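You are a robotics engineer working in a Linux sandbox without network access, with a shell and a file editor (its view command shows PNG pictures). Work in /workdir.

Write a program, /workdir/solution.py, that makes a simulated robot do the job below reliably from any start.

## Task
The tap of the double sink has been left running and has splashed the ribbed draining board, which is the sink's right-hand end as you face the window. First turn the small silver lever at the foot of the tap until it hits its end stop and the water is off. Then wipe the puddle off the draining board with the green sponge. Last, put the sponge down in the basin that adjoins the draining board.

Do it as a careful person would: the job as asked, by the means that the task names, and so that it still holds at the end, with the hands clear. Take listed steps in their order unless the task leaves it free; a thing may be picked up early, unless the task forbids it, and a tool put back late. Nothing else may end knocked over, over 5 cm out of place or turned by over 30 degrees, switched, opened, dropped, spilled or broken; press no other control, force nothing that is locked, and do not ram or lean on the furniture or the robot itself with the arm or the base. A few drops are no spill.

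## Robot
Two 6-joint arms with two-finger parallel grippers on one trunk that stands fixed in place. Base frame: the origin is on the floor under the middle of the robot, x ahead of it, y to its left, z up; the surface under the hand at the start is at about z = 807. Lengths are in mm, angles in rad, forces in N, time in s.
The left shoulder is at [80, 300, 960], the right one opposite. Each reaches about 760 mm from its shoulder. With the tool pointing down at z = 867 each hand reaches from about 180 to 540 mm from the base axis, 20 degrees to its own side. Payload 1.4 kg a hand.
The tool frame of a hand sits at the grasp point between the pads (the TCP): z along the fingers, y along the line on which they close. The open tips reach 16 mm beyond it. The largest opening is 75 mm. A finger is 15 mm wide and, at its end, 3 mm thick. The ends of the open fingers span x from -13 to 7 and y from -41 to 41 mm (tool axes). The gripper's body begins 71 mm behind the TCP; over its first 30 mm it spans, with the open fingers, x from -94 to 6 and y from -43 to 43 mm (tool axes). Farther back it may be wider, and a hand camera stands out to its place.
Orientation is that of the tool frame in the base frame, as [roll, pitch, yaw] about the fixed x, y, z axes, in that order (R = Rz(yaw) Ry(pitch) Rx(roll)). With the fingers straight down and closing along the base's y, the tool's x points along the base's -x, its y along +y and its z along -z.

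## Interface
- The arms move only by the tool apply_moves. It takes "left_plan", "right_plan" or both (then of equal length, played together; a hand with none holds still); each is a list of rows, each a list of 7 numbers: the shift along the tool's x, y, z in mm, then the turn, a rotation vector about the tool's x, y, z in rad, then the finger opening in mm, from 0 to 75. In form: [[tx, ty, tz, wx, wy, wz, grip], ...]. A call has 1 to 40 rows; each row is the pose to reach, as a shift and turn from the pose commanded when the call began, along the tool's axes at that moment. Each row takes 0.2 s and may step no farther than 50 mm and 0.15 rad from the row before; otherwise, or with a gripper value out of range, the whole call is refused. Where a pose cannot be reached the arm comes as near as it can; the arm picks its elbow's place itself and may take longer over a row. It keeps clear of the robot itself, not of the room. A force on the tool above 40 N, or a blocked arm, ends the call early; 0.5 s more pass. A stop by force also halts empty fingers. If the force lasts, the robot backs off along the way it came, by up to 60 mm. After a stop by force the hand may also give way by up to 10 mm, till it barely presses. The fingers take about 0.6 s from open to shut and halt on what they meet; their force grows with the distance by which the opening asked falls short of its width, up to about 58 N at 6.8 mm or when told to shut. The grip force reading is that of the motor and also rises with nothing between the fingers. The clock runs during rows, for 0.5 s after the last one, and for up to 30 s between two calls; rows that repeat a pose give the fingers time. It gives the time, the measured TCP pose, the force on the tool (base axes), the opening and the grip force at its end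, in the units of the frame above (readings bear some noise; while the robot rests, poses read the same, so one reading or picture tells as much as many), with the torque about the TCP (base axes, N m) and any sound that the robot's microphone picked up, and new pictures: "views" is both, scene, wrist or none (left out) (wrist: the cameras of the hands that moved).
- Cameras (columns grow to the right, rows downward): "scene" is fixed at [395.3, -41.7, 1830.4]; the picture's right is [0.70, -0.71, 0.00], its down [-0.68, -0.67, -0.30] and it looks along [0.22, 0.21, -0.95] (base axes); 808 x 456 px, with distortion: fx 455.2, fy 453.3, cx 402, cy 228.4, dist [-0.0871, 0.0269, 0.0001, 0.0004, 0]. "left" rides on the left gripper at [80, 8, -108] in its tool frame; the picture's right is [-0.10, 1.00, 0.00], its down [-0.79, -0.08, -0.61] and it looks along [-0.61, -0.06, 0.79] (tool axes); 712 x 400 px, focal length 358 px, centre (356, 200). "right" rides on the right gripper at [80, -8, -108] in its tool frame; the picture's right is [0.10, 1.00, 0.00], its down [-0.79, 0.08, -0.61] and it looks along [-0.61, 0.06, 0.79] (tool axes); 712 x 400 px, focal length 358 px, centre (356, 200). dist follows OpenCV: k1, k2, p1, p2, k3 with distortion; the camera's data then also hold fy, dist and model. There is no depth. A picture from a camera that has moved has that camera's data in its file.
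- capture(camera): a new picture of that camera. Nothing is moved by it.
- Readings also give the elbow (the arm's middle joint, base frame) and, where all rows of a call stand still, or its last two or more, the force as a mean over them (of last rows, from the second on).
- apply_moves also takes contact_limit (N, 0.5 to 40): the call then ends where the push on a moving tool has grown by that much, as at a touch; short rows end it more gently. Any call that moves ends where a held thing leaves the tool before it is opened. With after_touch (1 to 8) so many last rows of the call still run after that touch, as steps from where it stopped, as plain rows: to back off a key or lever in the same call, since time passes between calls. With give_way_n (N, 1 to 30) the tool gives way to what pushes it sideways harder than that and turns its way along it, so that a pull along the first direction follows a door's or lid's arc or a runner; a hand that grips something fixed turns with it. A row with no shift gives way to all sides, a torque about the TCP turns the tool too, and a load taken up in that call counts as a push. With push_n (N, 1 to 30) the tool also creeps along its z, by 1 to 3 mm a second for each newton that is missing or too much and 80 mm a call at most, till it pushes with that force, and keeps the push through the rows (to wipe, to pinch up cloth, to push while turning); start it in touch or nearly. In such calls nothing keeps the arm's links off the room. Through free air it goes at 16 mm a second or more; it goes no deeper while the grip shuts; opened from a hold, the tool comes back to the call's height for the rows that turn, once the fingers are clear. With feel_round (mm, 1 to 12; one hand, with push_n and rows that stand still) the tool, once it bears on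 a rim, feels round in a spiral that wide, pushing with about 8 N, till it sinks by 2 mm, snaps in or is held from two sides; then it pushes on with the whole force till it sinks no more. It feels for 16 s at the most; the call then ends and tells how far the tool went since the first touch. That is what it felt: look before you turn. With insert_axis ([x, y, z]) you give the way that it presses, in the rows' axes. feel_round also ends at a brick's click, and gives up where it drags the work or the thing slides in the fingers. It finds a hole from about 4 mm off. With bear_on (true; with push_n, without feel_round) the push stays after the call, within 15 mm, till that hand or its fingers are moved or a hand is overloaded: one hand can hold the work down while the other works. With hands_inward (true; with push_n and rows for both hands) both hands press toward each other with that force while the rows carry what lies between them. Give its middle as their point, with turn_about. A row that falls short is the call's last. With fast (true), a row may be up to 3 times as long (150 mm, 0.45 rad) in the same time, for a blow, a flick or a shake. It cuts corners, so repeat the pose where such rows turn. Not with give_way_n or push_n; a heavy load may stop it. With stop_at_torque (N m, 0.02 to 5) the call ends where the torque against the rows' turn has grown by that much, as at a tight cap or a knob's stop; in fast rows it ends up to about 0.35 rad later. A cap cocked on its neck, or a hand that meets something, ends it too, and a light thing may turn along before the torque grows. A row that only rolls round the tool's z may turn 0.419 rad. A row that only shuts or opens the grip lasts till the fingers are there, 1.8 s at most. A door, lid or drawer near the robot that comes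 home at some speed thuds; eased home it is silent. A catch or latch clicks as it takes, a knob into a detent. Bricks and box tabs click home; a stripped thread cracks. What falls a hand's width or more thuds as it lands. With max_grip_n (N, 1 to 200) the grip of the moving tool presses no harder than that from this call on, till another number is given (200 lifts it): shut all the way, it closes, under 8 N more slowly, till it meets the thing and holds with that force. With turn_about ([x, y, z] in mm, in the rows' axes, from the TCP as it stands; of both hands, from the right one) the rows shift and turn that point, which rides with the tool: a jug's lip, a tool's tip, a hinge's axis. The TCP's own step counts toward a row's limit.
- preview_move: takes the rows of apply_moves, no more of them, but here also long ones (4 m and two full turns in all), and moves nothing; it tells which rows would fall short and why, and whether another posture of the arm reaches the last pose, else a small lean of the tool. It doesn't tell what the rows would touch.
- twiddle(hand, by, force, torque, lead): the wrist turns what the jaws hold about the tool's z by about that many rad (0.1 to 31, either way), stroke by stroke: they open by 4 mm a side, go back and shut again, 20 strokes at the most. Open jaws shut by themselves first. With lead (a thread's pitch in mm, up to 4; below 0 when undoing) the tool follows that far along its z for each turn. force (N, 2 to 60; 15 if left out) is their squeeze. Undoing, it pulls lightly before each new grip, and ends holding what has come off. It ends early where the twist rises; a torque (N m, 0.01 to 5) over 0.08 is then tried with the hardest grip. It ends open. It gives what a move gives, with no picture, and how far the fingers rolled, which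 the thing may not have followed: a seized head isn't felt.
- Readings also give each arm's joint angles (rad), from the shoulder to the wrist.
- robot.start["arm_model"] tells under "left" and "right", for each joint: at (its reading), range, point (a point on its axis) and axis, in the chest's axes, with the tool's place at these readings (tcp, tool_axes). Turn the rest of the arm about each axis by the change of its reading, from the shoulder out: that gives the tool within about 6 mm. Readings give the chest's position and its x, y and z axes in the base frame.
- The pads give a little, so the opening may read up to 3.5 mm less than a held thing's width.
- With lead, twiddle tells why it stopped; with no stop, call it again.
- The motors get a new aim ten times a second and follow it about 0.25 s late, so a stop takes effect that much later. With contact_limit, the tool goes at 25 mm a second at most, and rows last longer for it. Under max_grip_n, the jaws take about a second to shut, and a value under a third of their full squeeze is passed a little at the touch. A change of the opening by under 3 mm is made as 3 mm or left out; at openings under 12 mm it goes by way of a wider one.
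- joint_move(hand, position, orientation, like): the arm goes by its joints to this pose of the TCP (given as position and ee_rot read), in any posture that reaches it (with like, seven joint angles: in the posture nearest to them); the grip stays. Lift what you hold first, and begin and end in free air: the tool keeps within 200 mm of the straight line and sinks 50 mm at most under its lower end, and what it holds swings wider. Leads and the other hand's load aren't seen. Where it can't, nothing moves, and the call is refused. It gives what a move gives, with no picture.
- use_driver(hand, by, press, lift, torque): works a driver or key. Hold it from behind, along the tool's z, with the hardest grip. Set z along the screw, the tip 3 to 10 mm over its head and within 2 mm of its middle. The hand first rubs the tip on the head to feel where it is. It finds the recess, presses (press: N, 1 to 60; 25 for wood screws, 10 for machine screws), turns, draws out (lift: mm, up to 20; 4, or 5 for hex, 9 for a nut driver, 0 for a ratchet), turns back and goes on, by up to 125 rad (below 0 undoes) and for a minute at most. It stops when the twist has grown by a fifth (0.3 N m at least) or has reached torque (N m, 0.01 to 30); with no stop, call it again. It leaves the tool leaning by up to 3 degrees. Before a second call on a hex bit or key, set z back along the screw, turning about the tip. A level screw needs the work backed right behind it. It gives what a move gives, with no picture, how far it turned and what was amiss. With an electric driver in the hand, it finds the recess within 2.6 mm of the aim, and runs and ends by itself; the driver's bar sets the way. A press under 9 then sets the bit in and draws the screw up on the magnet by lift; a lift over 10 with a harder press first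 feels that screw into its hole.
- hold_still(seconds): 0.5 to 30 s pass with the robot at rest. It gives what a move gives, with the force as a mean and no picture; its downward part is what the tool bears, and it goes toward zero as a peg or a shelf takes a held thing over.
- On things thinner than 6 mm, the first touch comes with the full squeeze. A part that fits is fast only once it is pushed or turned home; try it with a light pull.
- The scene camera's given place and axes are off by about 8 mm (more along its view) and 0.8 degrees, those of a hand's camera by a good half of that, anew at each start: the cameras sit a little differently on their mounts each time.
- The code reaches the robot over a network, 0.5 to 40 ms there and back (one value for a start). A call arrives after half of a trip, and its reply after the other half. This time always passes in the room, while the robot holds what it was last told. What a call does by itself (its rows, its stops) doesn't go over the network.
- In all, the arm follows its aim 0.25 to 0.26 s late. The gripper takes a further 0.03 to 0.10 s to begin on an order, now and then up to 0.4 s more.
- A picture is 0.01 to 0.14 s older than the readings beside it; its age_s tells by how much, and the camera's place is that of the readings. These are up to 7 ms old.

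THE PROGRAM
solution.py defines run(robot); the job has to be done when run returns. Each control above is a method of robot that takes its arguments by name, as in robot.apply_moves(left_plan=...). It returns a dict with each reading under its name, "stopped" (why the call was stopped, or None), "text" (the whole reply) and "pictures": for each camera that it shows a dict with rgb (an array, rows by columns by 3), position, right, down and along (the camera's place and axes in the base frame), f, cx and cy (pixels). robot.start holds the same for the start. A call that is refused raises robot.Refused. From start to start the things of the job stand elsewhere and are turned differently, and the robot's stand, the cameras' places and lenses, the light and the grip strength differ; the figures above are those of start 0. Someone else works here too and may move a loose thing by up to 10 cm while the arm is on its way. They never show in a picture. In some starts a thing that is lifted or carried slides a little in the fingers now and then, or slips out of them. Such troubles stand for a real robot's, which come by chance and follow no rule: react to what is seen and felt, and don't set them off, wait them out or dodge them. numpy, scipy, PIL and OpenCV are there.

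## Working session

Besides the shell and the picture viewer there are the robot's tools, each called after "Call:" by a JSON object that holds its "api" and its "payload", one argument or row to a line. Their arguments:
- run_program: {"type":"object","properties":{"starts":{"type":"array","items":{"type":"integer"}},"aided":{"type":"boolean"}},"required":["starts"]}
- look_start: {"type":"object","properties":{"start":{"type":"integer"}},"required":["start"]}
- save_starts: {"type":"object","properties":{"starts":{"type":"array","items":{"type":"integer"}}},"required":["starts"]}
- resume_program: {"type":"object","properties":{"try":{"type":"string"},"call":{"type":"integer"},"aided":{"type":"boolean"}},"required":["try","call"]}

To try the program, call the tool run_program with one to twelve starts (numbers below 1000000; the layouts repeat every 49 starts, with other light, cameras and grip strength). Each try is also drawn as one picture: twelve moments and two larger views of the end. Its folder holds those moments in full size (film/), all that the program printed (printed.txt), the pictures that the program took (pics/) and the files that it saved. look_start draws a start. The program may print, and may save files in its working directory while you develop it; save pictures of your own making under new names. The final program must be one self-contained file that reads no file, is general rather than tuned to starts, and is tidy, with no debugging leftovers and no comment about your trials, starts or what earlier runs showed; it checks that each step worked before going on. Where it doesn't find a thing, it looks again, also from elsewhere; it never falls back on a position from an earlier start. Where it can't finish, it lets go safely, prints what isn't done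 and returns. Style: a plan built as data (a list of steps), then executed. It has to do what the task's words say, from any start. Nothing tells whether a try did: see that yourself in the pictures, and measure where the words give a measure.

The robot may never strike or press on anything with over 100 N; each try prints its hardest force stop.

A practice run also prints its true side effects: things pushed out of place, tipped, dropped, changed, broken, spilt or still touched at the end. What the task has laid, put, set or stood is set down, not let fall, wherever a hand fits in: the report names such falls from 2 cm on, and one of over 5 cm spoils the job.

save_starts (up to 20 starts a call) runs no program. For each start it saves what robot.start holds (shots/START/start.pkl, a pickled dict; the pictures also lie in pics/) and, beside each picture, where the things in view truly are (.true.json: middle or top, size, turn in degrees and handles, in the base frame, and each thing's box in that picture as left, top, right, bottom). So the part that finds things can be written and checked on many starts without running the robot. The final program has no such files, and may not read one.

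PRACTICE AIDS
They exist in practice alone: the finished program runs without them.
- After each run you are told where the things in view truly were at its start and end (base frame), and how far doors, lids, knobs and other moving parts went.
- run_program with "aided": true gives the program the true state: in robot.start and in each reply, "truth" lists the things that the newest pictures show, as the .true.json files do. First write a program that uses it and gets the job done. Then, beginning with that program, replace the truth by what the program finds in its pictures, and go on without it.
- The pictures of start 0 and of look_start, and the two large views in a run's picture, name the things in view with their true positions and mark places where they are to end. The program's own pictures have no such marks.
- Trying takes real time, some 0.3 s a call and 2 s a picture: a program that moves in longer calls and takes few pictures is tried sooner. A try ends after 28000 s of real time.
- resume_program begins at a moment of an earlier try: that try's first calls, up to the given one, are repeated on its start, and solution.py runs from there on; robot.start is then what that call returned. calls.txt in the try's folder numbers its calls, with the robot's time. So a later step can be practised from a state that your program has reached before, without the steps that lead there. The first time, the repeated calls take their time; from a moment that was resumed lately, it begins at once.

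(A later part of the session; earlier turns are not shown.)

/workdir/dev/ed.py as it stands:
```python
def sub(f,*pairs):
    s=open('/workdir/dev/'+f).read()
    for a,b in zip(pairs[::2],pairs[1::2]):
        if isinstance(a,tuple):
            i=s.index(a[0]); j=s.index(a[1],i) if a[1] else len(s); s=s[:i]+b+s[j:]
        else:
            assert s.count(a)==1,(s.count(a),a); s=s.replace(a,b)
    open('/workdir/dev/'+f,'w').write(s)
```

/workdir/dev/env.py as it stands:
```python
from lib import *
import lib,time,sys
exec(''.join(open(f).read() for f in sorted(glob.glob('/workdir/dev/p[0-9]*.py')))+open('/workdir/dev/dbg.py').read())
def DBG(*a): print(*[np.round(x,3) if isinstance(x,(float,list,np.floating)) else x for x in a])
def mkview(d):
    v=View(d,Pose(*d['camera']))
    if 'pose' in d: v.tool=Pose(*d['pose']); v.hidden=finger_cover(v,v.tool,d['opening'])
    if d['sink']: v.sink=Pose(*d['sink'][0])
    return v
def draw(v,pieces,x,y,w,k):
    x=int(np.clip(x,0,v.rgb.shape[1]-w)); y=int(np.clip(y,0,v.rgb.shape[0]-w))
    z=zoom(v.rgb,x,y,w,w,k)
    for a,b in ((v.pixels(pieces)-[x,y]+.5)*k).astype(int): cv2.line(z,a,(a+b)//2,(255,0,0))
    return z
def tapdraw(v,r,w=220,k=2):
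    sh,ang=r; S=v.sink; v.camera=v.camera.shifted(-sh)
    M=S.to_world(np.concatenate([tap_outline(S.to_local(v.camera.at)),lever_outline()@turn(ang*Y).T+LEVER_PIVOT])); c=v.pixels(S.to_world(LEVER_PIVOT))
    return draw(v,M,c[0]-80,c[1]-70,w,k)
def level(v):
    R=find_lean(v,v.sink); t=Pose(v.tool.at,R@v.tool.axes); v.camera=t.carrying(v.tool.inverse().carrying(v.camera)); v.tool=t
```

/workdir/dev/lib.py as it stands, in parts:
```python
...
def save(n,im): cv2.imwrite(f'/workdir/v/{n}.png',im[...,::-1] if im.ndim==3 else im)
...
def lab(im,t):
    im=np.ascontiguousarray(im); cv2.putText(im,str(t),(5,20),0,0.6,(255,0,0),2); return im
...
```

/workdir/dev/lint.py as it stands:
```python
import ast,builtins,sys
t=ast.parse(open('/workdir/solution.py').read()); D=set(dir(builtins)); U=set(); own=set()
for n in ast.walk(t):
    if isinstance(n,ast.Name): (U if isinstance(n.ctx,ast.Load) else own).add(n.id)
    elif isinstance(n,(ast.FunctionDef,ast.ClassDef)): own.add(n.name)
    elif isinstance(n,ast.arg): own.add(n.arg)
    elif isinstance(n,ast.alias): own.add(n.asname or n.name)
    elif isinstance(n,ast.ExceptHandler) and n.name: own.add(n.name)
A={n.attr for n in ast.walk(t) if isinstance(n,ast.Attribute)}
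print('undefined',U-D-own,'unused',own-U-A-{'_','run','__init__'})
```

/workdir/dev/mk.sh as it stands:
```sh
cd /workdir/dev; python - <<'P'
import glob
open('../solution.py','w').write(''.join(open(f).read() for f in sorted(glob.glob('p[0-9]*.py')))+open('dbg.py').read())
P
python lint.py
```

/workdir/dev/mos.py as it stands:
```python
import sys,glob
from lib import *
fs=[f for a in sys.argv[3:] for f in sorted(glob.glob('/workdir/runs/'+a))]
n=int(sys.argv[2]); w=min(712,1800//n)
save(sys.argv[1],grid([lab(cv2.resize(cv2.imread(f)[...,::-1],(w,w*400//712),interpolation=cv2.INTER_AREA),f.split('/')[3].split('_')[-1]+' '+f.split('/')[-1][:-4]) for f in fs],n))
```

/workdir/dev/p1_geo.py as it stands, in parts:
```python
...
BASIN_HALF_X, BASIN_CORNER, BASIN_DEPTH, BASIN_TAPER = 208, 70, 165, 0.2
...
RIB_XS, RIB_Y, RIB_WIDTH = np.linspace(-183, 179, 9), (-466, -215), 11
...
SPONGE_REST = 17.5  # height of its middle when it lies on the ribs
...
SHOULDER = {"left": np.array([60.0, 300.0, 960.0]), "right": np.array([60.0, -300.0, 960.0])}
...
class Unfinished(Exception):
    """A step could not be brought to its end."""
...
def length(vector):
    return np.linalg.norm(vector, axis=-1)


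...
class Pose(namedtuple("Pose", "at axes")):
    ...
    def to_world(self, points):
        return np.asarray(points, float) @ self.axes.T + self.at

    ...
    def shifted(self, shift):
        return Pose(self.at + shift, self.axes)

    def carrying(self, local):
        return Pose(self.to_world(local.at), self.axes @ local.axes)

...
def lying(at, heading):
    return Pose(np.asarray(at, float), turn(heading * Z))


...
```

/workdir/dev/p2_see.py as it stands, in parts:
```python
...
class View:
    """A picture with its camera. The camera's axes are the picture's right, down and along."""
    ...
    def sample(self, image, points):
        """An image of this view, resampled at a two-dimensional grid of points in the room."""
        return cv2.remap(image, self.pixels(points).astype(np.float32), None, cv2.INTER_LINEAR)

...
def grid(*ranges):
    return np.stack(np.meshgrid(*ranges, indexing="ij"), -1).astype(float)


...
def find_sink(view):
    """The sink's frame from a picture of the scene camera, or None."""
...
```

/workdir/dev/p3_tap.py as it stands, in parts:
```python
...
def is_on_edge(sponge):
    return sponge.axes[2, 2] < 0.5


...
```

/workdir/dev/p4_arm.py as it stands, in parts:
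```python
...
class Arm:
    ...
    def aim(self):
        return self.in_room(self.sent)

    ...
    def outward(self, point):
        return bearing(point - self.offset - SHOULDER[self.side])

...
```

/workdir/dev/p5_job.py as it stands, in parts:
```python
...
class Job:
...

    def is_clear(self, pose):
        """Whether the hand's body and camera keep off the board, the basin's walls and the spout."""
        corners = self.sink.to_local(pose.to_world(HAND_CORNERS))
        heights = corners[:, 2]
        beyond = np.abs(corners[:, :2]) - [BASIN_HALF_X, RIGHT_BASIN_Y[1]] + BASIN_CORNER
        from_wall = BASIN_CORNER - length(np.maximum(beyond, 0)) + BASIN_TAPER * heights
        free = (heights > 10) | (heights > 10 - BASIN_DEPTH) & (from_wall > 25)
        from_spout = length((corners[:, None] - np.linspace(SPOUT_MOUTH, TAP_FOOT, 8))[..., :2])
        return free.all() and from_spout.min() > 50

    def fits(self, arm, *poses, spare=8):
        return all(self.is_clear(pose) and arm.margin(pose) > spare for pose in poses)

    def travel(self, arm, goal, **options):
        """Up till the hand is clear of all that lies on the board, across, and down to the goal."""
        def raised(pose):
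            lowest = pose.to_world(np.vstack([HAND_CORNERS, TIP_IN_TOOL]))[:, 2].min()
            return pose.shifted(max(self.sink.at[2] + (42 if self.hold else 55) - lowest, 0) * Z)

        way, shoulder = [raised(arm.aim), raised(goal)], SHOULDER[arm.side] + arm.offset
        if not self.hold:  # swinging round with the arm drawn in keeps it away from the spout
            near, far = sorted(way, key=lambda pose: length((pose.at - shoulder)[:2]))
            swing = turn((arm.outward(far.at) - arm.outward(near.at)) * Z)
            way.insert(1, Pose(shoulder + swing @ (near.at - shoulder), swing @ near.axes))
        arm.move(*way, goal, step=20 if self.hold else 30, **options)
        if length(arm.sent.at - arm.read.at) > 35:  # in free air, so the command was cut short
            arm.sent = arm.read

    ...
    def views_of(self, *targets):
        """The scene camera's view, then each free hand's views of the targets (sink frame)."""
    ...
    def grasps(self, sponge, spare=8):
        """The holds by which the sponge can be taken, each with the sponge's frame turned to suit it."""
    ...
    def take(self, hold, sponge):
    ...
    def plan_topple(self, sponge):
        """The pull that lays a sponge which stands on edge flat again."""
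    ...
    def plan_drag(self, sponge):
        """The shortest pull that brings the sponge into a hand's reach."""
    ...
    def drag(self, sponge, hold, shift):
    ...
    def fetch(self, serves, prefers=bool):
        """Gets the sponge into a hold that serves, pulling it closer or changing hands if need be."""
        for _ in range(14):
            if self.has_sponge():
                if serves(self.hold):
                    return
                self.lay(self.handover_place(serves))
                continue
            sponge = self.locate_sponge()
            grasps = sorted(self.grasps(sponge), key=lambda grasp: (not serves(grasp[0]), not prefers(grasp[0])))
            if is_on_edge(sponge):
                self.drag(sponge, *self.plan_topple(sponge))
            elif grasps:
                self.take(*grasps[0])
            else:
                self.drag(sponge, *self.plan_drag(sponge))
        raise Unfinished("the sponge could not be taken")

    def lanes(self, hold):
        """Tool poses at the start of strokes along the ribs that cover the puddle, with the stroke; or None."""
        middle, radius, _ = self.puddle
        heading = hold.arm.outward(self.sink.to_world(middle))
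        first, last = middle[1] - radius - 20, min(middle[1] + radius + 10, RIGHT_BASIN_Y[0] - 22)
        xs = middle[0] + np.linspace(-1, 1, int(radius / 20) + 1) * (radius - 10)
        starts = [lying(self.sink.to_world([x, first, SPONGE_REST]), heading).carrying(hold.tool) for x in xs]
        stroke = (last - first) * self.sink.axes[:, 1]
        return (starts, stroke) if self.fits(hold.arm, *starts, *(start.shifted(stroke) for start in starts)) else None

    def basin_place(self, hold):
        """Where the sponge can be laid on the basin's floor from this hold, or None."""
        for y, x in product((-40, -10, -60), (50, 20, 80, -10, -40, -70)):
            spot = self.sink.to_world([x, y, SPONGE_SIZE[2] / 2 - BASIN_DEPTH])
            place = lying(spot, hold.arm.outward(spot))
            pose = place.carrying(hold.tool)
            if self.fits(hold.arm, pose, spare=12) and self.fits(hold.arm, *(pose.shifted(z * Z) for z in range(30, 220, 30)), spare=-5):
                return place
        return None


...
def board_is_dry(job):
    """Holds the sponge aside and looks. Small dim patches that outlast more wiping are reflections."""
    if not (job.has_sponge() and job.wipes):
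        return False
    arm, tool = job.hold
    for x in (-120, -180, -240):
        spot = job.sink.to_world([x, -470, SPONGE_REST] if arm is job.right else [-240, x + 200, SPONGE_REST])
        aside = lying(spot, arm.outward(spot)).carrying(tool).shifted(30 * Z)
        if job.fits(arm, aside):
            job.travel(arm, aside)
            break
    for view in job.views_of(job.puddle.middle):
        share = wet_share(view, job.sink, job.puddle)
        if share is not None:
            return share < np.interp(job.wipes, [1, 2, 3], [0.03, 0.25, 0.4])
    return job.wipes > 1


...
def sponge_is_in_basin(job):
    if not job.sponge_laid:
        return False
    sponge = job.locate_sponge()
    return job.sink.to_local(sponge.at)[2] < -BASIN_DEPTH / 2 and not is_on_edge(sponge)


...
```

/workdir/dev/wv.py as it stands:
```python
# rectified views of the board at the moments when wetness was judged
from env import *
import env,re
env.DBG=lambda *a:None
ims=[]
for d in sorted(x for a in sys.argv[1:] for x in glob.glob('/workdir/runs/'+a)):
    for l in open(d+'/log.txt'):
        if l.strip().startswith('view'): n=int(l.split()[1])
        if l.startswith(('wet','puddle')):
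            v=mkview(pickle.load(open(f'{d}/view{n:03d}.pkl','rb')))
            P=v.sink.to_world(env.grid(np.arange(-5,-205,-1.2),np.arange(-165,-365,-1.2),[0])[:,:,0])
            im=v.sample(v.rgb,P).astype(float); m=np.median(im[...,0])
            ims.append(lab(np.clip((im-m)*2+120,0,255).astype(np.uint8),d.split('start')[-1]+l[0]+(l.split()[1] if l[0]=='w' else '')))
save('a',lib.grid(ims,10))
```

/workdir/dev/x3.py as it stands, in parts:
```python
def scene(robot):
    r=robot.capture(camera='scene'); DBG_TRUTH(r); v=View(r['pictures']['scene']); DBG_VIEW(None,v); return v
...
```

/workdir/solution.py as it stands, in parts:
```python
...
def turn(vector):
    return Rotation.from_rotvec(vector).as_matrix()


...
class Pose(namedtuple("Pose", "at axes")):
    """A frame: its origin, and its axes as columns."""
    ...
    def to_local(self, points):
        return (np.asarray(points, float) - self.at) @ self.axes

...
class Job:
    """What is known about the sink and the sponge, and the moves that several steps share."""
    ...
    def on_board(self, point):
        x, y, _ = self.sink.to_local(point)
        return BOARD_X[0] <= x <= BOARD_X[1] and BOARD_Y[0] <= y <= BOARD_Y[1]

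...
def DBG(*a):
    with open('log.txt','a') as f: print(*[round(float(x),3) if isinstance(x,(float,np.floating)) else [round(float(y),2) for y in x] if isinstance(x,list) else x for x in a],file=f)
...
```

```bash
cd /workdir/dev && python wv.py '024*' && W=900 python sm.py '024*' | sed -E 's/the held thing left the tool; the comman[a-z]*/LEFT/g; s/tap [^;]*; //g; s/v[0-9]+:-?[0-9]?[.0-9]{0,3},-?[0-9],-?[0-9],[^,]*,\.9[0-9]; //g'
```

```text
== 1030 lever n16 f6 a-0; stream-0.024; pud -106,-254,42,.11; spo 68,-225,18,163,.93; DRAGr -69,-30,0,48; spo -6,-244,18,-15,.92; TAKEr 44,-37; v13:-9,12,-0,.97,.98; wet 0,.08,.19; LAYr -108,-286,18,-29; spo -106,-290,19,-29,.94; TAKEl 44,15; LAYl 50,-40,-150,-16; spo 48,-40,-147,165,.95
== 1031 lever n14 f4 a-0; stream-0.024; pud -106,-258,46,.13; spo 118,-264,18,-24,.97; TAKEr 44,-37; wet 0,0,0; LAYr -108,-338,18,-62; spo -106,-344,18,117,.96; TAKEl 44,-8; LAYl 50,-40,-150,-23; spo 59,-41,-147,-23,.95
== 1032 lever n13 f4 a-0; stream-0.021; pud -106,-256,46,.16; spo -64,-378,18,110,.95; TAKEr 38,-74; wet 0,0,.01; LAYr -10,-10,-150,39; spo -11,3,-147,40,.94
== 1033 lever n12 f4 a1; stream-0.025; pud -106,-258,46,.14; spo 75,-258,18,72,.95; DRAGr -69,-28,0,48; v9:-4,-15,9,-0,.98; spo -0,-287,18,-111,.96; TAKEr 30,49; wet 0,0,0; LAYr -108,-338,18,-33; spo -102,-350,18,-33,.94; TAKEl 44,15; LAYl 50,-40,-150,-14; spo 59,-39,-147,167,.95
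== 1034 lever n14 f6 a1; stream-0.002; pud -106,-256,46,0; spo -3,-419,18,115,.96; DRAGr -74,-14,0,48; spo -3,-419,18,115,.96; DRAGr -74,-14,0,48; spo -81,-442,18,113,.97; TAKEr 30,-78; v15:1,14,1,-1,.97; wet 0,0,.33; LAYr -108,-338,18,-23; spo -102,-335,18,159,.98; TAKEl 30,25; LAYl 50,-40,-150,-13; spo 47,-36,-147,167,.94
== 1035 lever n16 f4 a0; stream-0.019; pud -106,-256,46,.13; spo 59,-379,18,35,.96; TAKEr 30,24; wet 0,0,0; LAYr -108,-338,18,-3; spo -106,-343,18,-2,.96; TAKEl 44,47; LAYl 50,-40,-150,-15; spo 56,-41,-147,-15,.90
== 1036 lever n14 f4 a1; stream-0.008; pud -104,-254,46,.12; spo 51,-322,18,62,.97; TAKEr 44,41; v9:-0,-22,3,.26,.97; ![62s] r LEFT; ![83s] r LEFT; ![102s] r LEFT; ![121s] r LEFT; wet 0,0,0; LAYr -108,-338,18,-2; spo -99,-346,18,178,.96; TAKEl 38,42; LAYl 50,-40,-150,-10; spo 56,-46,-147,169,.92
== 1037 lever n15 f4 a-0; stream-0.014; pud -106,-254,46,.12; spo 55,-420,18,-86,.96; DRAGr -125,9,0,48; spo 55,-420,18,94,.98; DRAGr -125,10,0,48; spo -69,-424,18,-87,.95; TAKEl 44,-40; v15:1,10,6,2,.96; wet 0,0,0; LAYl 50,-40,-150,-6; spo 64,-34,-147,172,.95
== 1038 lever n16 f4 a0; stream-0.025; pud -104,-256,46,.13; spo 34,-331,18,155,.98; TAKEr 44,-39; v9:-20,11,5,.25,.98; spo 34,-331,18,-25,.97; TAKEr 38,-40; ![73s] r LEFT; wet 0,0,0; LAYr -108,-286,18,-27; spo -105,-290,18,-27,.97; TAKEl 44,17; LAYl 50,-40,-150,-15; spo 60,-40,-147,-14,.97
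== 1039 lever n12 f4 a1; stream-0.024; pud -104,-256,46,.14; spo 91,-274,18,59,.93; DRAGr -49,-10,0,48; spo 38,-285,18,58,.95; TAKEr 38,48; ![85s] r LEFT; wet 0,0,0; LAYr -10,-10,-150,37; spo -6,-12,-147,37,.96
== 1040 lever n17 f4 a0; stream-0.001; pud -104,-252,46,.14; spo 164,-279,18,66,.94; DRAGl -175,4,0,66; spo -13,-267,18,66,.97; TAKEr 44,32; spo -13,-267,18,66,.97; TAKEr 38,32; ![108s] r LEFT; wet 0,0,.07; LAYr -108,-338,18,8; spo -100,-344,18,8,.95; TAKEl 30,47; LAYl 50,-40,-150,-3; spo 56,-44,-147,-4,.93
== 1041 lever n17 f4 a-0; stream-0.018; pud -108,-256,46,.13; spo 84,-259,18,56,.93; DRAGr -47,-18,0,48; v9:-17,2,10,-1,.98; spo 34,-278,18,54,.94; TAKEr 30,32; wet 0,0,0; LAYr -108,-338,18,-32; spo -90,-350,18,-33,.95; TAKEl 44,15; LAYl 50,-40,-150,-16; spo 53,-43,-147,165,.96
```

View /workdir/v/a.png

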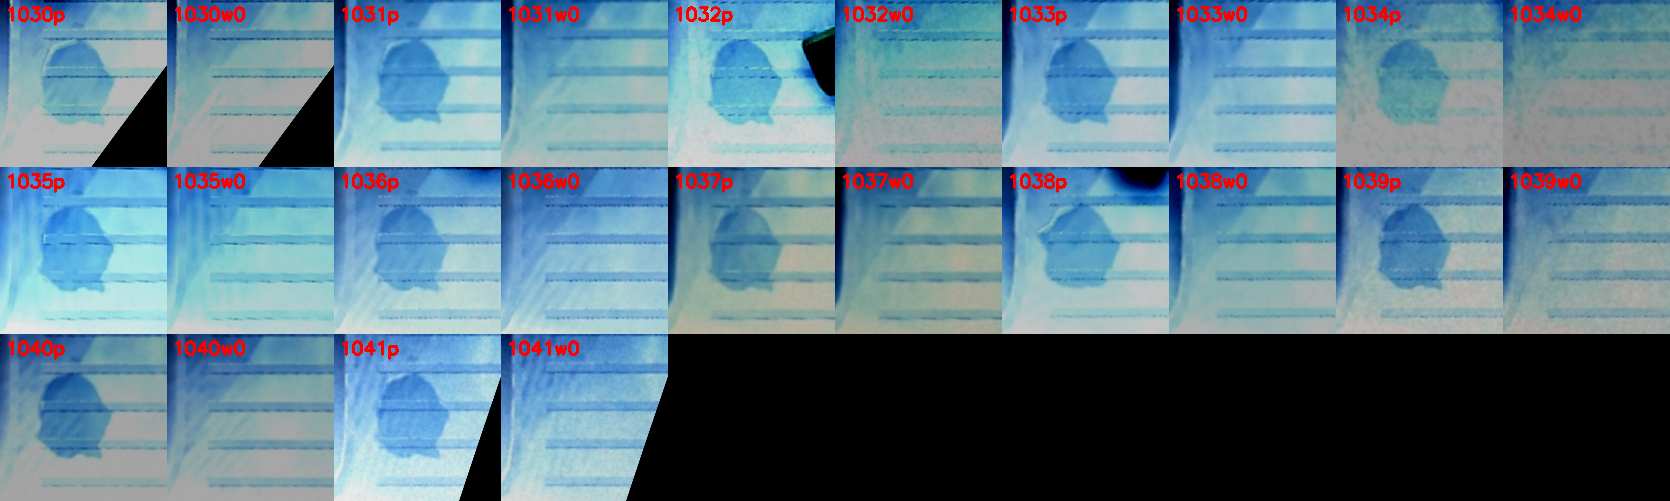

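```bash
cd /workdir/dev && cat > x5.py <<'P'

# ---- fault injection harness (development only)
_run=run
def run(robot):
    rng=np.random.default_rng(int(abs(robot.start['left_position'][0]*1000+robot.start['right_position'][1]*10)))
    S=dict(loc=0,carry=0,armed=False,basin=0)
    which=int(rng.integers(1,5))
    loc=Job.locate_sponge
    def locate(self):
        s=loc(self); S['loc']+=1
        if S['loc']==1:
            for _ in range(50):
                t=Pose(s.at+turn(rng.uniform(0,7)*Z)@X*rng.uniform(25,100),turn(rng.uniform(-.3,.3)*Z)@s.axes)
                if self.on_board(t.at): break
            DBG('FAULT moved',t.at-s.at); return t
        return s
    Job.locate_sponge=locate
    tr=Job.travel
    def travel(self,arm,goal,**o):
        if self.hold and arm is self.hold.arm:
            S['carry']+=1
            basin=self.sink.to_local(goal.at)[2]<-60
            S['basin']+=basin
            S['armed']=S['carry']==which or (basin and S['basin']==1)
        tr(self,arm,goal,**o); S['armed']=False
    Job.travel=travel
    class R:
        def __getattr__(s,n): return getattr(robot,n)
        def apply_moves(s,**k):
            if not S['armed']: return robot.apply_moves(**k)
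            S['armed']=False
            key=[x for x in k if x.endswith('_plan')][0]; p=k[key]; n=max(1,min(34,int(len(p)*rng.uniform(.3,.8))))
            k[key]=p[:n]+[p[n-1][:6]+[75.]]*3+[p[n-1]]*3
            r=dict(robot.apply_moves(**k)); r['stopped']=f'stopped in row {n}: FAULT left the tool'
            return r
    _run(R())
P
bash mk.sh; cat x5.py >> ../solution.py
```

```text
undefined set() unused set()
```

Call:
{"api": "run_program", "payload": {
  "starts": [1042,1043,1044,1045,1046,1047]
}}

```text
start 1042: the program ran to its end; ended at 294 s after 189 calls; force stops 0; side effects: sponge tipped; sponge was dropped, not set down; sponge was let fall 20 cm into its place; picture: runs/025_start1042/film.png
truly, at the start (base frame, mm): tap lever middle [803.0, 276.0, 900.0], turned to 50.0 degrees (shut 0.0, open 50.0); sponge middle [553.0, -140.0, 857.0]; right sink top [547.0, 201.0, 676.0], turned 176.0 degrees; swivel spout middle [737.0, 316.0, 1091.0], turned to 0.0 degrees (shut -50.0, open 30.0); soap bar middle [807.0, 163.0, 854.0], turned -179.0 degrees; soap dish middle [807.0, 163.0, 849.0], turned 176.0 degrees
truly, at the end (base frame, mm): tap lever middle [797.0, 277.0, 886.0], turned to -0.0 degrees (shut 0.0, open 50.0); sponge middle [447.0, 224.0, 692.0]; right sink top [547.0, 201.0, 676.0], turned 176.0 degrees; swivel spout middle [737.0, 316.0, 1091.0], turned to -0.0 degrees (shut -50.0, open 30.0)
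truly, parts that move: tap lever turns from 0 (shut) to 50 (open) degrees: 50 at the start, -0 to 50 on the way, -0 at the end; swivel spout turns from -50 (shut) to 30 (open) degrees: 0 at the start, 0 to 0 on the way, -0 at the end
Could not put the sponge in the basin: the sponge lies out of reach.
Not done: put the sponge in the basin, take the hands away

start 1043: the program ran to its end; ended at 264 s after 175 calls; force stops 0; side effects: sponge was dropped, not set down; sponge was let fall 18 cm into its place; picture: runs/025_start1043/film.png
truly, at the start (base frame, mm): tap lever middle [811.0, 298.0, 909.0], turned to 50.0 degrees (shut 0.0, open 50.0); sponge middle [640.0, -61.0, 865.0]; right sink top [556.0, 219.0, 684.0], turned 176.0 degrees; swivel spout middle [744.0, 337.0, 1099.0], turned to 0.0 degrees (shut -50.0, open 30.0); soap bar middle [817.0, 185.0, 862.0], turned -179.0 degrees; soap dish middle [817.0, 185.0, 857.0], turned 176.0 degrees
truly, at the end (base frame, mm): tap lever middle [804.0, 298.0, 894.0], turned to -0.0 degrees (shut 0.0, open 50.0); sponge middle [610.0, 175.0, 700.0]; right sink top [556.0, 219.0, 684.0], turned 176.0 degrees; swivel spout middle [744.0, 337.0, 1099.0], turned to -0.0 degrees (shut -50.0, open 30.0)
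truly, parts that move: tap lever turns from 0 (shut) to 50 (open) degrees: 50 at the start, -0 to 50 on the way, -0 at the end; swivel spout turns from -50 (shut) to 30 (open) degrees: 0 at the start, 0 to 0 on the way, -0 at the end
The tap is off, the board is wiped and the sponge lies in the basin.

start 1044: the program ran to its end; ended at 245 s after 160 calls; force stops 0; side effects: sponge was dropped, not set down; sponge was let fall 18 cm into its place; picture: runs/025_start1044/film.png
truly, at the start (base frame, mm): tap lever middle [818.0, 219.0, 901.0], turned to 50.0 degrees (shut 0.0, open 50.0); sponge middle [646.0, -183.0, 858.0]; right sink top [570.0, 121.0, 676.0], turned -179.0 degrees; swivel spout middle [748.0, 253.0, 1092.0], turned to 0.0 degrees (shut -50.0, open 30.0)
truly, at the end (base frame, mm): tap lever middle [811.0, 219.0, 886.0], turned to -0.0 degrees (shut 0.0, open 50.0); sponge middle [532.0, 69.0, 693.0]; right sink top [570.0, 121.0, 676.0], turned -179.0 degrees; swivel spout middle [748.0, 253.0, 1092.0], turned to -0.0 degrees (shut -50.0, open 30.0)
truly, parts that move: tap lever turns from 0 (shut) to 50 (open) degrees: 50 at the start, -0 to 50 on the way, -0 at the end; swivel spout turns from -50 (shut) to 30 (open) degrees: 0 at the start, 0 to 0 on the way, -0 at the end
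The tap is off, the board is wiped and the sponge lies in the basin.

start 1045: the program ran to its end; ended at 279 s after 181 calls; force stops 0; side effects: sponge was dropped, not set down; sponge was let fall 13 cm into its place; picture: runs/025_start1045/film.png
truly, at the start (base frame, mm): tap lever middle [792.0, 364.0, 901.0], turned to 50.0 degrees (shut 0.0, open 50.0); sponge middle [594.0, -78.0, 857.0]; right sink top [552.0, 247.0, 676.0], turned -175.0 degrees; swivel spout middle [720.0, 393.0, 1091.0], turned to 0.0 degrees (shut -50.0, open 30.0); soap bar middle [815.0, 253.0, 854.0], turned -170.0 degrees; soap dish middle [815.0, 253.0, 849.0], turned -175.0 degrees
truly, at the end (base frame, mm): tap lever middle [786.0, 363.0, 886.0], turned to -0.0 degrees (shut 0.0, open 50.0); sponge middle [611.0, 208.0, 692.0]; right sink top [552.0, 247.0, 676.0], turned -175.0 degrees; swivel spout middle [720.0, 393.0, 1091.0], turned to -0.0 degrees (shut -50.0, open 30.0)
truly, parts that move: tap lever turns from 0 (shut) to 50 (open) degrees: 50 at the start, -0 to 50 on the way, -0 at the end; swivel spout turns from -50 (shut) to 30 (open) degrees: 0 at the start, 0 to 0 on the way, -0 at the end
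The tap is off, the board is wiped and the sponge lies in the basin.

start 1046: the program ran to its end; ended at 277 s after 179 calls; force stops 0; side effects: sponge was dropped, not set down; sponge was let fall 16 cm into its place; picture: runs/025_start1046/film.png
truly, at the start (base frame, mm): tap lever middle [787.0, 333.0, 902.0], turned to 50.0 degrees (shut 0.0, open 50.0); sponge middle [690.0, -109.0, 858.0]; right sink top [549.0, 212.0, 677.0], turned -174.0 degrees; swivel spout middle [714.0, 360.0, 1092.0], turned to 0.0 degrees (shut -50.0, open 30.0); soap bar middle [812.0, 222.0, 855.0], turned -169.0 degrees; soap dish middle [812.0, 222.0, 850.0], turned -174.0 degrees
truly, at the end (base frame, mm): tap lever middle [780.0, 332.0, 887.0], turned to -0.0 degrees (shut 0.0, open 50.0); sponge middle [609.0, 177.0, 693.0]; right sink top [549.0, 212.0, 677.0], turned -174.0 degrees; swivel spout middle [714.0, 360.0, 1092.0], turned to -0.0 degrees (shut -50.0, open 30.0)
truly, parts that move: tap lever turns from 0 (shut) to 50 (open) degrees: 50 at the start, -0 to 50 on the way, -0 at the end; swivel spout turns from -50 (shut) to 30 (open) degrees: 0 at the start, 0 to 0 on the way, -0 at the end
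The tap is off, the board is wiped and the sponge lies in the basin.

start 1047: the program ran to its end; ended at 264 s after 179 calls; force stops 0; side effects: sponge was dropped, not set down; sponge was let fall 19 cm into its place; picture: runs/025_start1047/film.png
truly, at the start (base frame, mm): tap lever middle [798.0, 297.0, 895.0], turned to 50.0 degrees (shut 0.0, open 50.0); sponge middle [710.0, -162.0, 852.0]; right sink top [555.0, 188.0, 671.0], turned -177.0 degrees; swivel spout middle [727.0, 328.0, 1086.0], turned to 0.0 degrees (shut -50.0, open 30.0); soap bar middle [817.0, 186.0, 849.0], turned -172.0 degrees; soap dish middle [817.0, 186.0, 844.0], turned -177.0 degrees
truly, at the end (base frame, mm): tap lever middle [791.0, 297.0, 881.0], turned to -0.0 degrees (shut 0.0, open 50.0); sponge middle [613.0, 149.0, 687.0]; right sink top [555.0, 188.0, 671.0], turned -177.0 degrees; swivel spout middle [727.0, 328.0, 1086.0], turned to -0.0 degrees (shut -50.0, open 30.0)
truly, parts that move: tap lever turns from 0 (shut) to 50 (open) degrees: 50 at the start, -0 to 50 on the way, -0 at the end; swivel spout turns from -50 (shut) to 30 (open) degrees: 0 at the start, 0 to 0 on the way, -0 at the end
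The tap is off, the board is wiped and the sponge lies in the basin.
```

```bash
cd /workdir/dev && W=2500 python sm.py '025*' | sed -E 's/the held thing left the tool; the comman[a-z]*/LEFT/g; s/tap [^;]*; //g; s/lever[^;]*; stream[^;]*; pud [^;]*; //; s/v[0-9]+:-?[0-9]?[.0-9]{0,3},-?[0-9],-?[0-9],[^,]*,\.9[0-9]; //g; s/stopped in row //g' ; python mos.py a 2 '025*104[24]/film/11*'; ls ../runs/025*1042/film | head -20
```

```text
== 1042 spo 32,-339,18,123,.94; FAULT moved [-27.9  65.6   0. ]; TAKEl 38,-26; v9:17,-54,7,8,.96; spo 32,-339,18,-57,.94; DRAGl -37,33,0,48; v11:-10,9,11,-1,.97; spo -10,-302,18,-56,.95; TAKEl 38,-15; ![158s] l 9: FAULT left the tool hea; wet 0,.84,.30; wet 264,0,0; v26hold?0,0; spo -62,-70,-147,-17,.97; TAKEl 5,4; LAYl -200,-286,18,-55; spo -197,-290,18,-56,.96; TAKEl 30,-1; wet 0,0,.35; LAYl 50,-40,-150,-14; ![289s] l 10: FAULT left the tool he; v42hold?0,0; spo -103,18,-147,-7,.98
== 1043 spo 100,-279,18,-72,.97; FAULT moved [-40.8 -34.9   0. ]; DRAGl -40,30,0,48; v9:35,40,9,-6,.98; spo 100,-279,18,-72,.98; DRAGr -95,30,0,48; spo 4,-262,18,105,.96; TAKEl 44,-44; v15:-36,-25,-4,.53,.97; spo 4,-262,18,105,.96; TAKEl 38,-40; ![138s] l 2: FAULT left the tool; v23hold?0,.55; spo -115,-324,18,-39,.95; TAKEl 30,9; wet 0,0,.34; LAYl 50,-40,-150,-12; ![224s] l 17: FAULT left the tool he; v34hold?0,0; spo 60,-28,-147,-13,.97; TAKEl 30,-2; v36:0,-12,0,.03,.98; LAYl 50,-40,-150,-13; spo 56,-44,-147,166,.96
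== 1044 spo 72,-304,18,11,.99; FAULT moved [80.5 48.   0. ]; DRAGr -48,-12,0,55; v9:-85,-52,5,-18,.99; spo 72,-304,18,11,.98; TAKEr 44,-0; ![114s] r 3: FAULT left the tool; v18hold?0,.27; spo -75,-318,18,25,.97; TAKEr 44,11; wet 0,0,0; LAYr -10,-10,-150,40; ![198s] r 25: FAULT left the tool he; v29hold?0,0; spo -41,-35,-147,39,.96; TAKEl 18,63; v31:-11,-12,7,-1,.99; LAYl -40,-40,-150,-27; spo -37,-52,-147,-25,.95
== 1045 spo 13,-328,18,-73,.97; FAULT moved [35.5 29.   0. ]; DRAGl -64,38,0,48; v9:-36,-23,7,-5,.97; spo 13,-328,18,-73,.97; DRAGl -39,31,0,48; v11:33,23,-2,1,.98; spo 13,-328,18,107,.96; DRAGl -41,28,0,48; spo -27,-289,18,109,.96; TAKEl 38,-37; ![109s] l LEFT; ![151s] l 2: FAULT left the tool; v24hold?0,.27; spo -78,-328,18,-34,.97; TAKEl 30,6; wet 0,0,0; LAYl 50,-40,-150,-8; ![238s] l 20: FAULT left the tool; v35hold?0,0; spo 26,-3,-147,-14,.96; TAKEl 30,-9; LAYl 50,-40,-150,-9; spo 55,-43,-147,-8,.97
== 1046 pud -102,-262,46,.14; spo 105,-333,18,-36,.95; FAULT moved [-13.8 -21.2   0. ]; DRAGr -120,-34,0,48; spo 105,-333,18,144,.94; DRAGr -95,-30,0,48; v12:-24,-13,10,.26,.98; spo 105,-333,18,-36,.95; DRAGr -72,-22,0,48; spo 27,-353,18,-36,.95; TAKEr 38,-53; v18:-9,15,2,.48,.99; ![118s] r LEFT; ![176s] r 5: FAULT left the tool; wet 0,0,0; v28hold?0,.55; spo -95,-396,18,23,.98; TAKEr 30,7; LAYr -108,-338,18,-28; spo -107,-347,18,152,.98; TAKEl 38,18; LAYl 50,-40,-150,-12; ![235s] l 16: FAULT left the tool he; v38hold?0,0; spo 27,-42,-147,162,.94; TAKEl 30,-5; LAYl 50,-40,-150,-12; spo 54,-43,-147,-12,.94
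== 1047 spo 135,-358,18,-48,.96; FAULT moved [ -4.4 -68.6   0. ]; DRAGr -99,-12,0,48; v9:-10,55,8,7,.98; spo 135,-358,18,132,.95; DRAGr -122,-27,0,48; v11:-14,-10,9,-0,.99; spo 8,-383,18,127,.95; TAKEr 30,-63; v15:-2,18,2,1,.99; ![107s] r 10: FAULT left the tool; v20hold?0,.73; spo -93,-341,18,3,.95; TAKEr 30,-17; wet 0,0,0; LAYr -108,-338,18,-30; spo -109,-343,18,150,.95; TAKEl 38,19; LAYl 50,-40,-150,-15; ![222s] l 19: FAULT left the tool he; v36hold?0,0; spo 56,-30,-147,169,.95; TAKEl 30,2; LAYl 50,-40,-150,-15; spo 57,-41,-147,-13,.96
00_0s.png
01_19s.png
02_42s.png
03_48s.png
04_65s.png
05_85s.png
06_109s.png
07_142s.png
08_174s.png
09_211s.png
10_264s.png
11_294s.png
```

View /workdir/v/a.png

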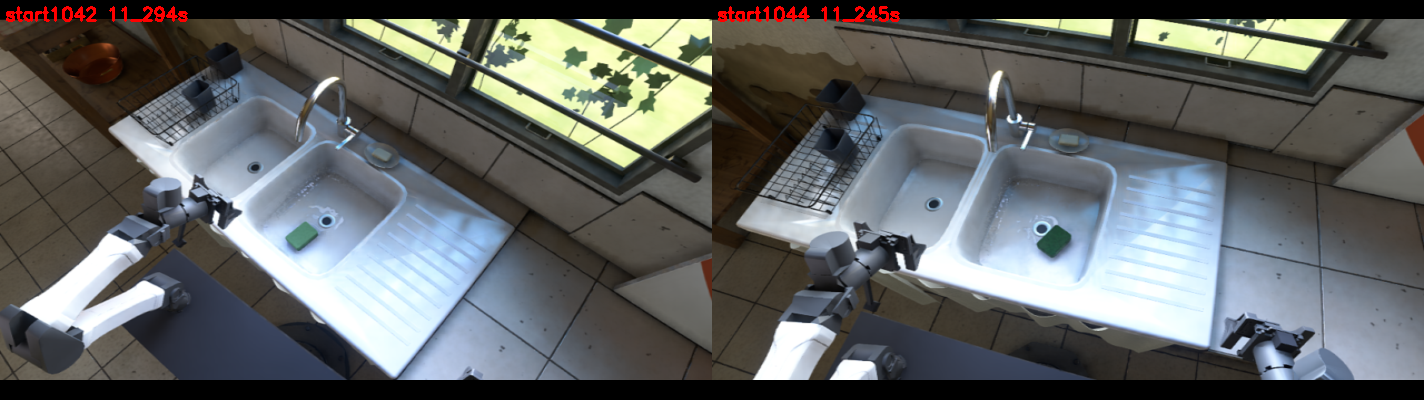

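```bash
cd /workdir/dev && python - <<'P'
from ed import sub
sub('p5_job.py',
('    arm, tool = job.hold\n    for x in (-120, -180, -240):','    for view in job.views_of(job.puddle.middle):'),
'''    job.hold_aside()
''',
'''    def basin_place(self, hold):''',
'''    def hold_aside(self):
        """Uncovers the board by holding the sponge low on its arm's own side of it."""
        arm, tool = self.hold
        spots = self.sink.to_world([(x, RIB_Y[0], SPONGE_REST) for x in (-120, -170, -220)])
        places = [self.basin_place(self.hold)] if arm is self.left else [lying(at, arm.outward(at)) for at in spots]
        for place in filter(None, places):
            aside = place.carrying(tool).shifted(30 * Z)
            if self.fits(arm, aside, spare=-5):
                self.travel(arm, aside)
                return

    def basin_place(self, hold):''',
'''        way, shoulder = [raised(arm.aim), raised(goal)], SHOULDER[arm.side] + arm.offset
        if not self.hold:  # swinging round with the arm drawn in keeps it away from the spout
''','''        way, shoulder = [raised(arm.aim), raised(goal)], SHOULDER[arm.side] + arm.offset
        if self.hold and length(goal.at - arm.aim.at) < 15:
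            way = []
        if not self.hold:  # swinging round with the arm drawn in keeps it away from the spout
''',
'''        middle, radius, _ = self.puddle
''','''        middle, radius = self.puddle.middle, self.puddle.radius + 8 * self.wipes
''',
'''            if is_on_edge(sponge):
                self.drag(sponge, *self.plan_topple(sponge))
            elif grasps:
                self.take(*grasps[0])
            else:
                self.drag(sponge, *self.plan_drag(sponge))
''','''            if grasps and not is_on_edge(sponge):
                self.take(*grasps[0])
            elif self.in_basin(sponge.at):
                raise Unfinished("the sponge has fallen in the basin where no hand can take it again")
            else:
                self.drag(sponge, *(self.plan_topple(sponge) if is_on_edge(sponge) else self.plan_drag(sponge)))
''',
'''    def is_clear(self, pose):''','''    def in_basin(self, point):
        return self.sink.to_local(point)[2] < -BASIN_DEPTH / 2

    def is_clear(self, pose):''',
'return job.sink.to_local(sponge.at)[2] < -BASIN_DEPTH / 2 and not is_on_edge(sponge)','return job.in_basin(sponge.at) and not is_on_edge(sponge)')
P
bash mk.sh
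ls ../runs/024*1030/pics | tail -5
cat > ev.py <<'P'
# rectified board in the first and the last scene picture of a run (works without the debug build)
from env import *
import env,json
from PIL import Image
env.DBG=lambda *a:None
ims=[]
def load(f):
    j=json.load(open(f[:-4]+'.json')); j=j.get('camera',j) if isinstance(j.get('camera'),dict) else j
    j['rgb']=np.array(Image.open(f).convert('RGB')); return env.View(j)
for d in sorted(x for a in sys.argv[1:] for x in glob.glob('/workdir/runs/'+a)):
    fs=sorted(glob.glob(d+'/pics/*scene.png'))
    last=load(fs[-1]); sink=env.find_sink(last)
    P=sink.to_world(env.grid(np.arange(210,-270,-2.4),np.arange(-150,-500,-2.4),[0])[:,:,0])
    for v,t in((load(fs[min(2,len(fs)-1)]),'a'),(last,'z')):
        im=v.sample(v.rgb,P).astype(float); m=np.median(im[100:170,:80,0])
        ims.append(lab(np.clip((im-m)*1.6+120,0,255).astype(np.uint8),d.split('start')[-1]+t))
save('a',lib.grid(ims,12))
P
python ev.py '024*' 2>&1 | tail -3
```

```text
undefined set() unused set()
157_left.png
160_left.json
160_left.png
172_scene.json
172_scene.png
```

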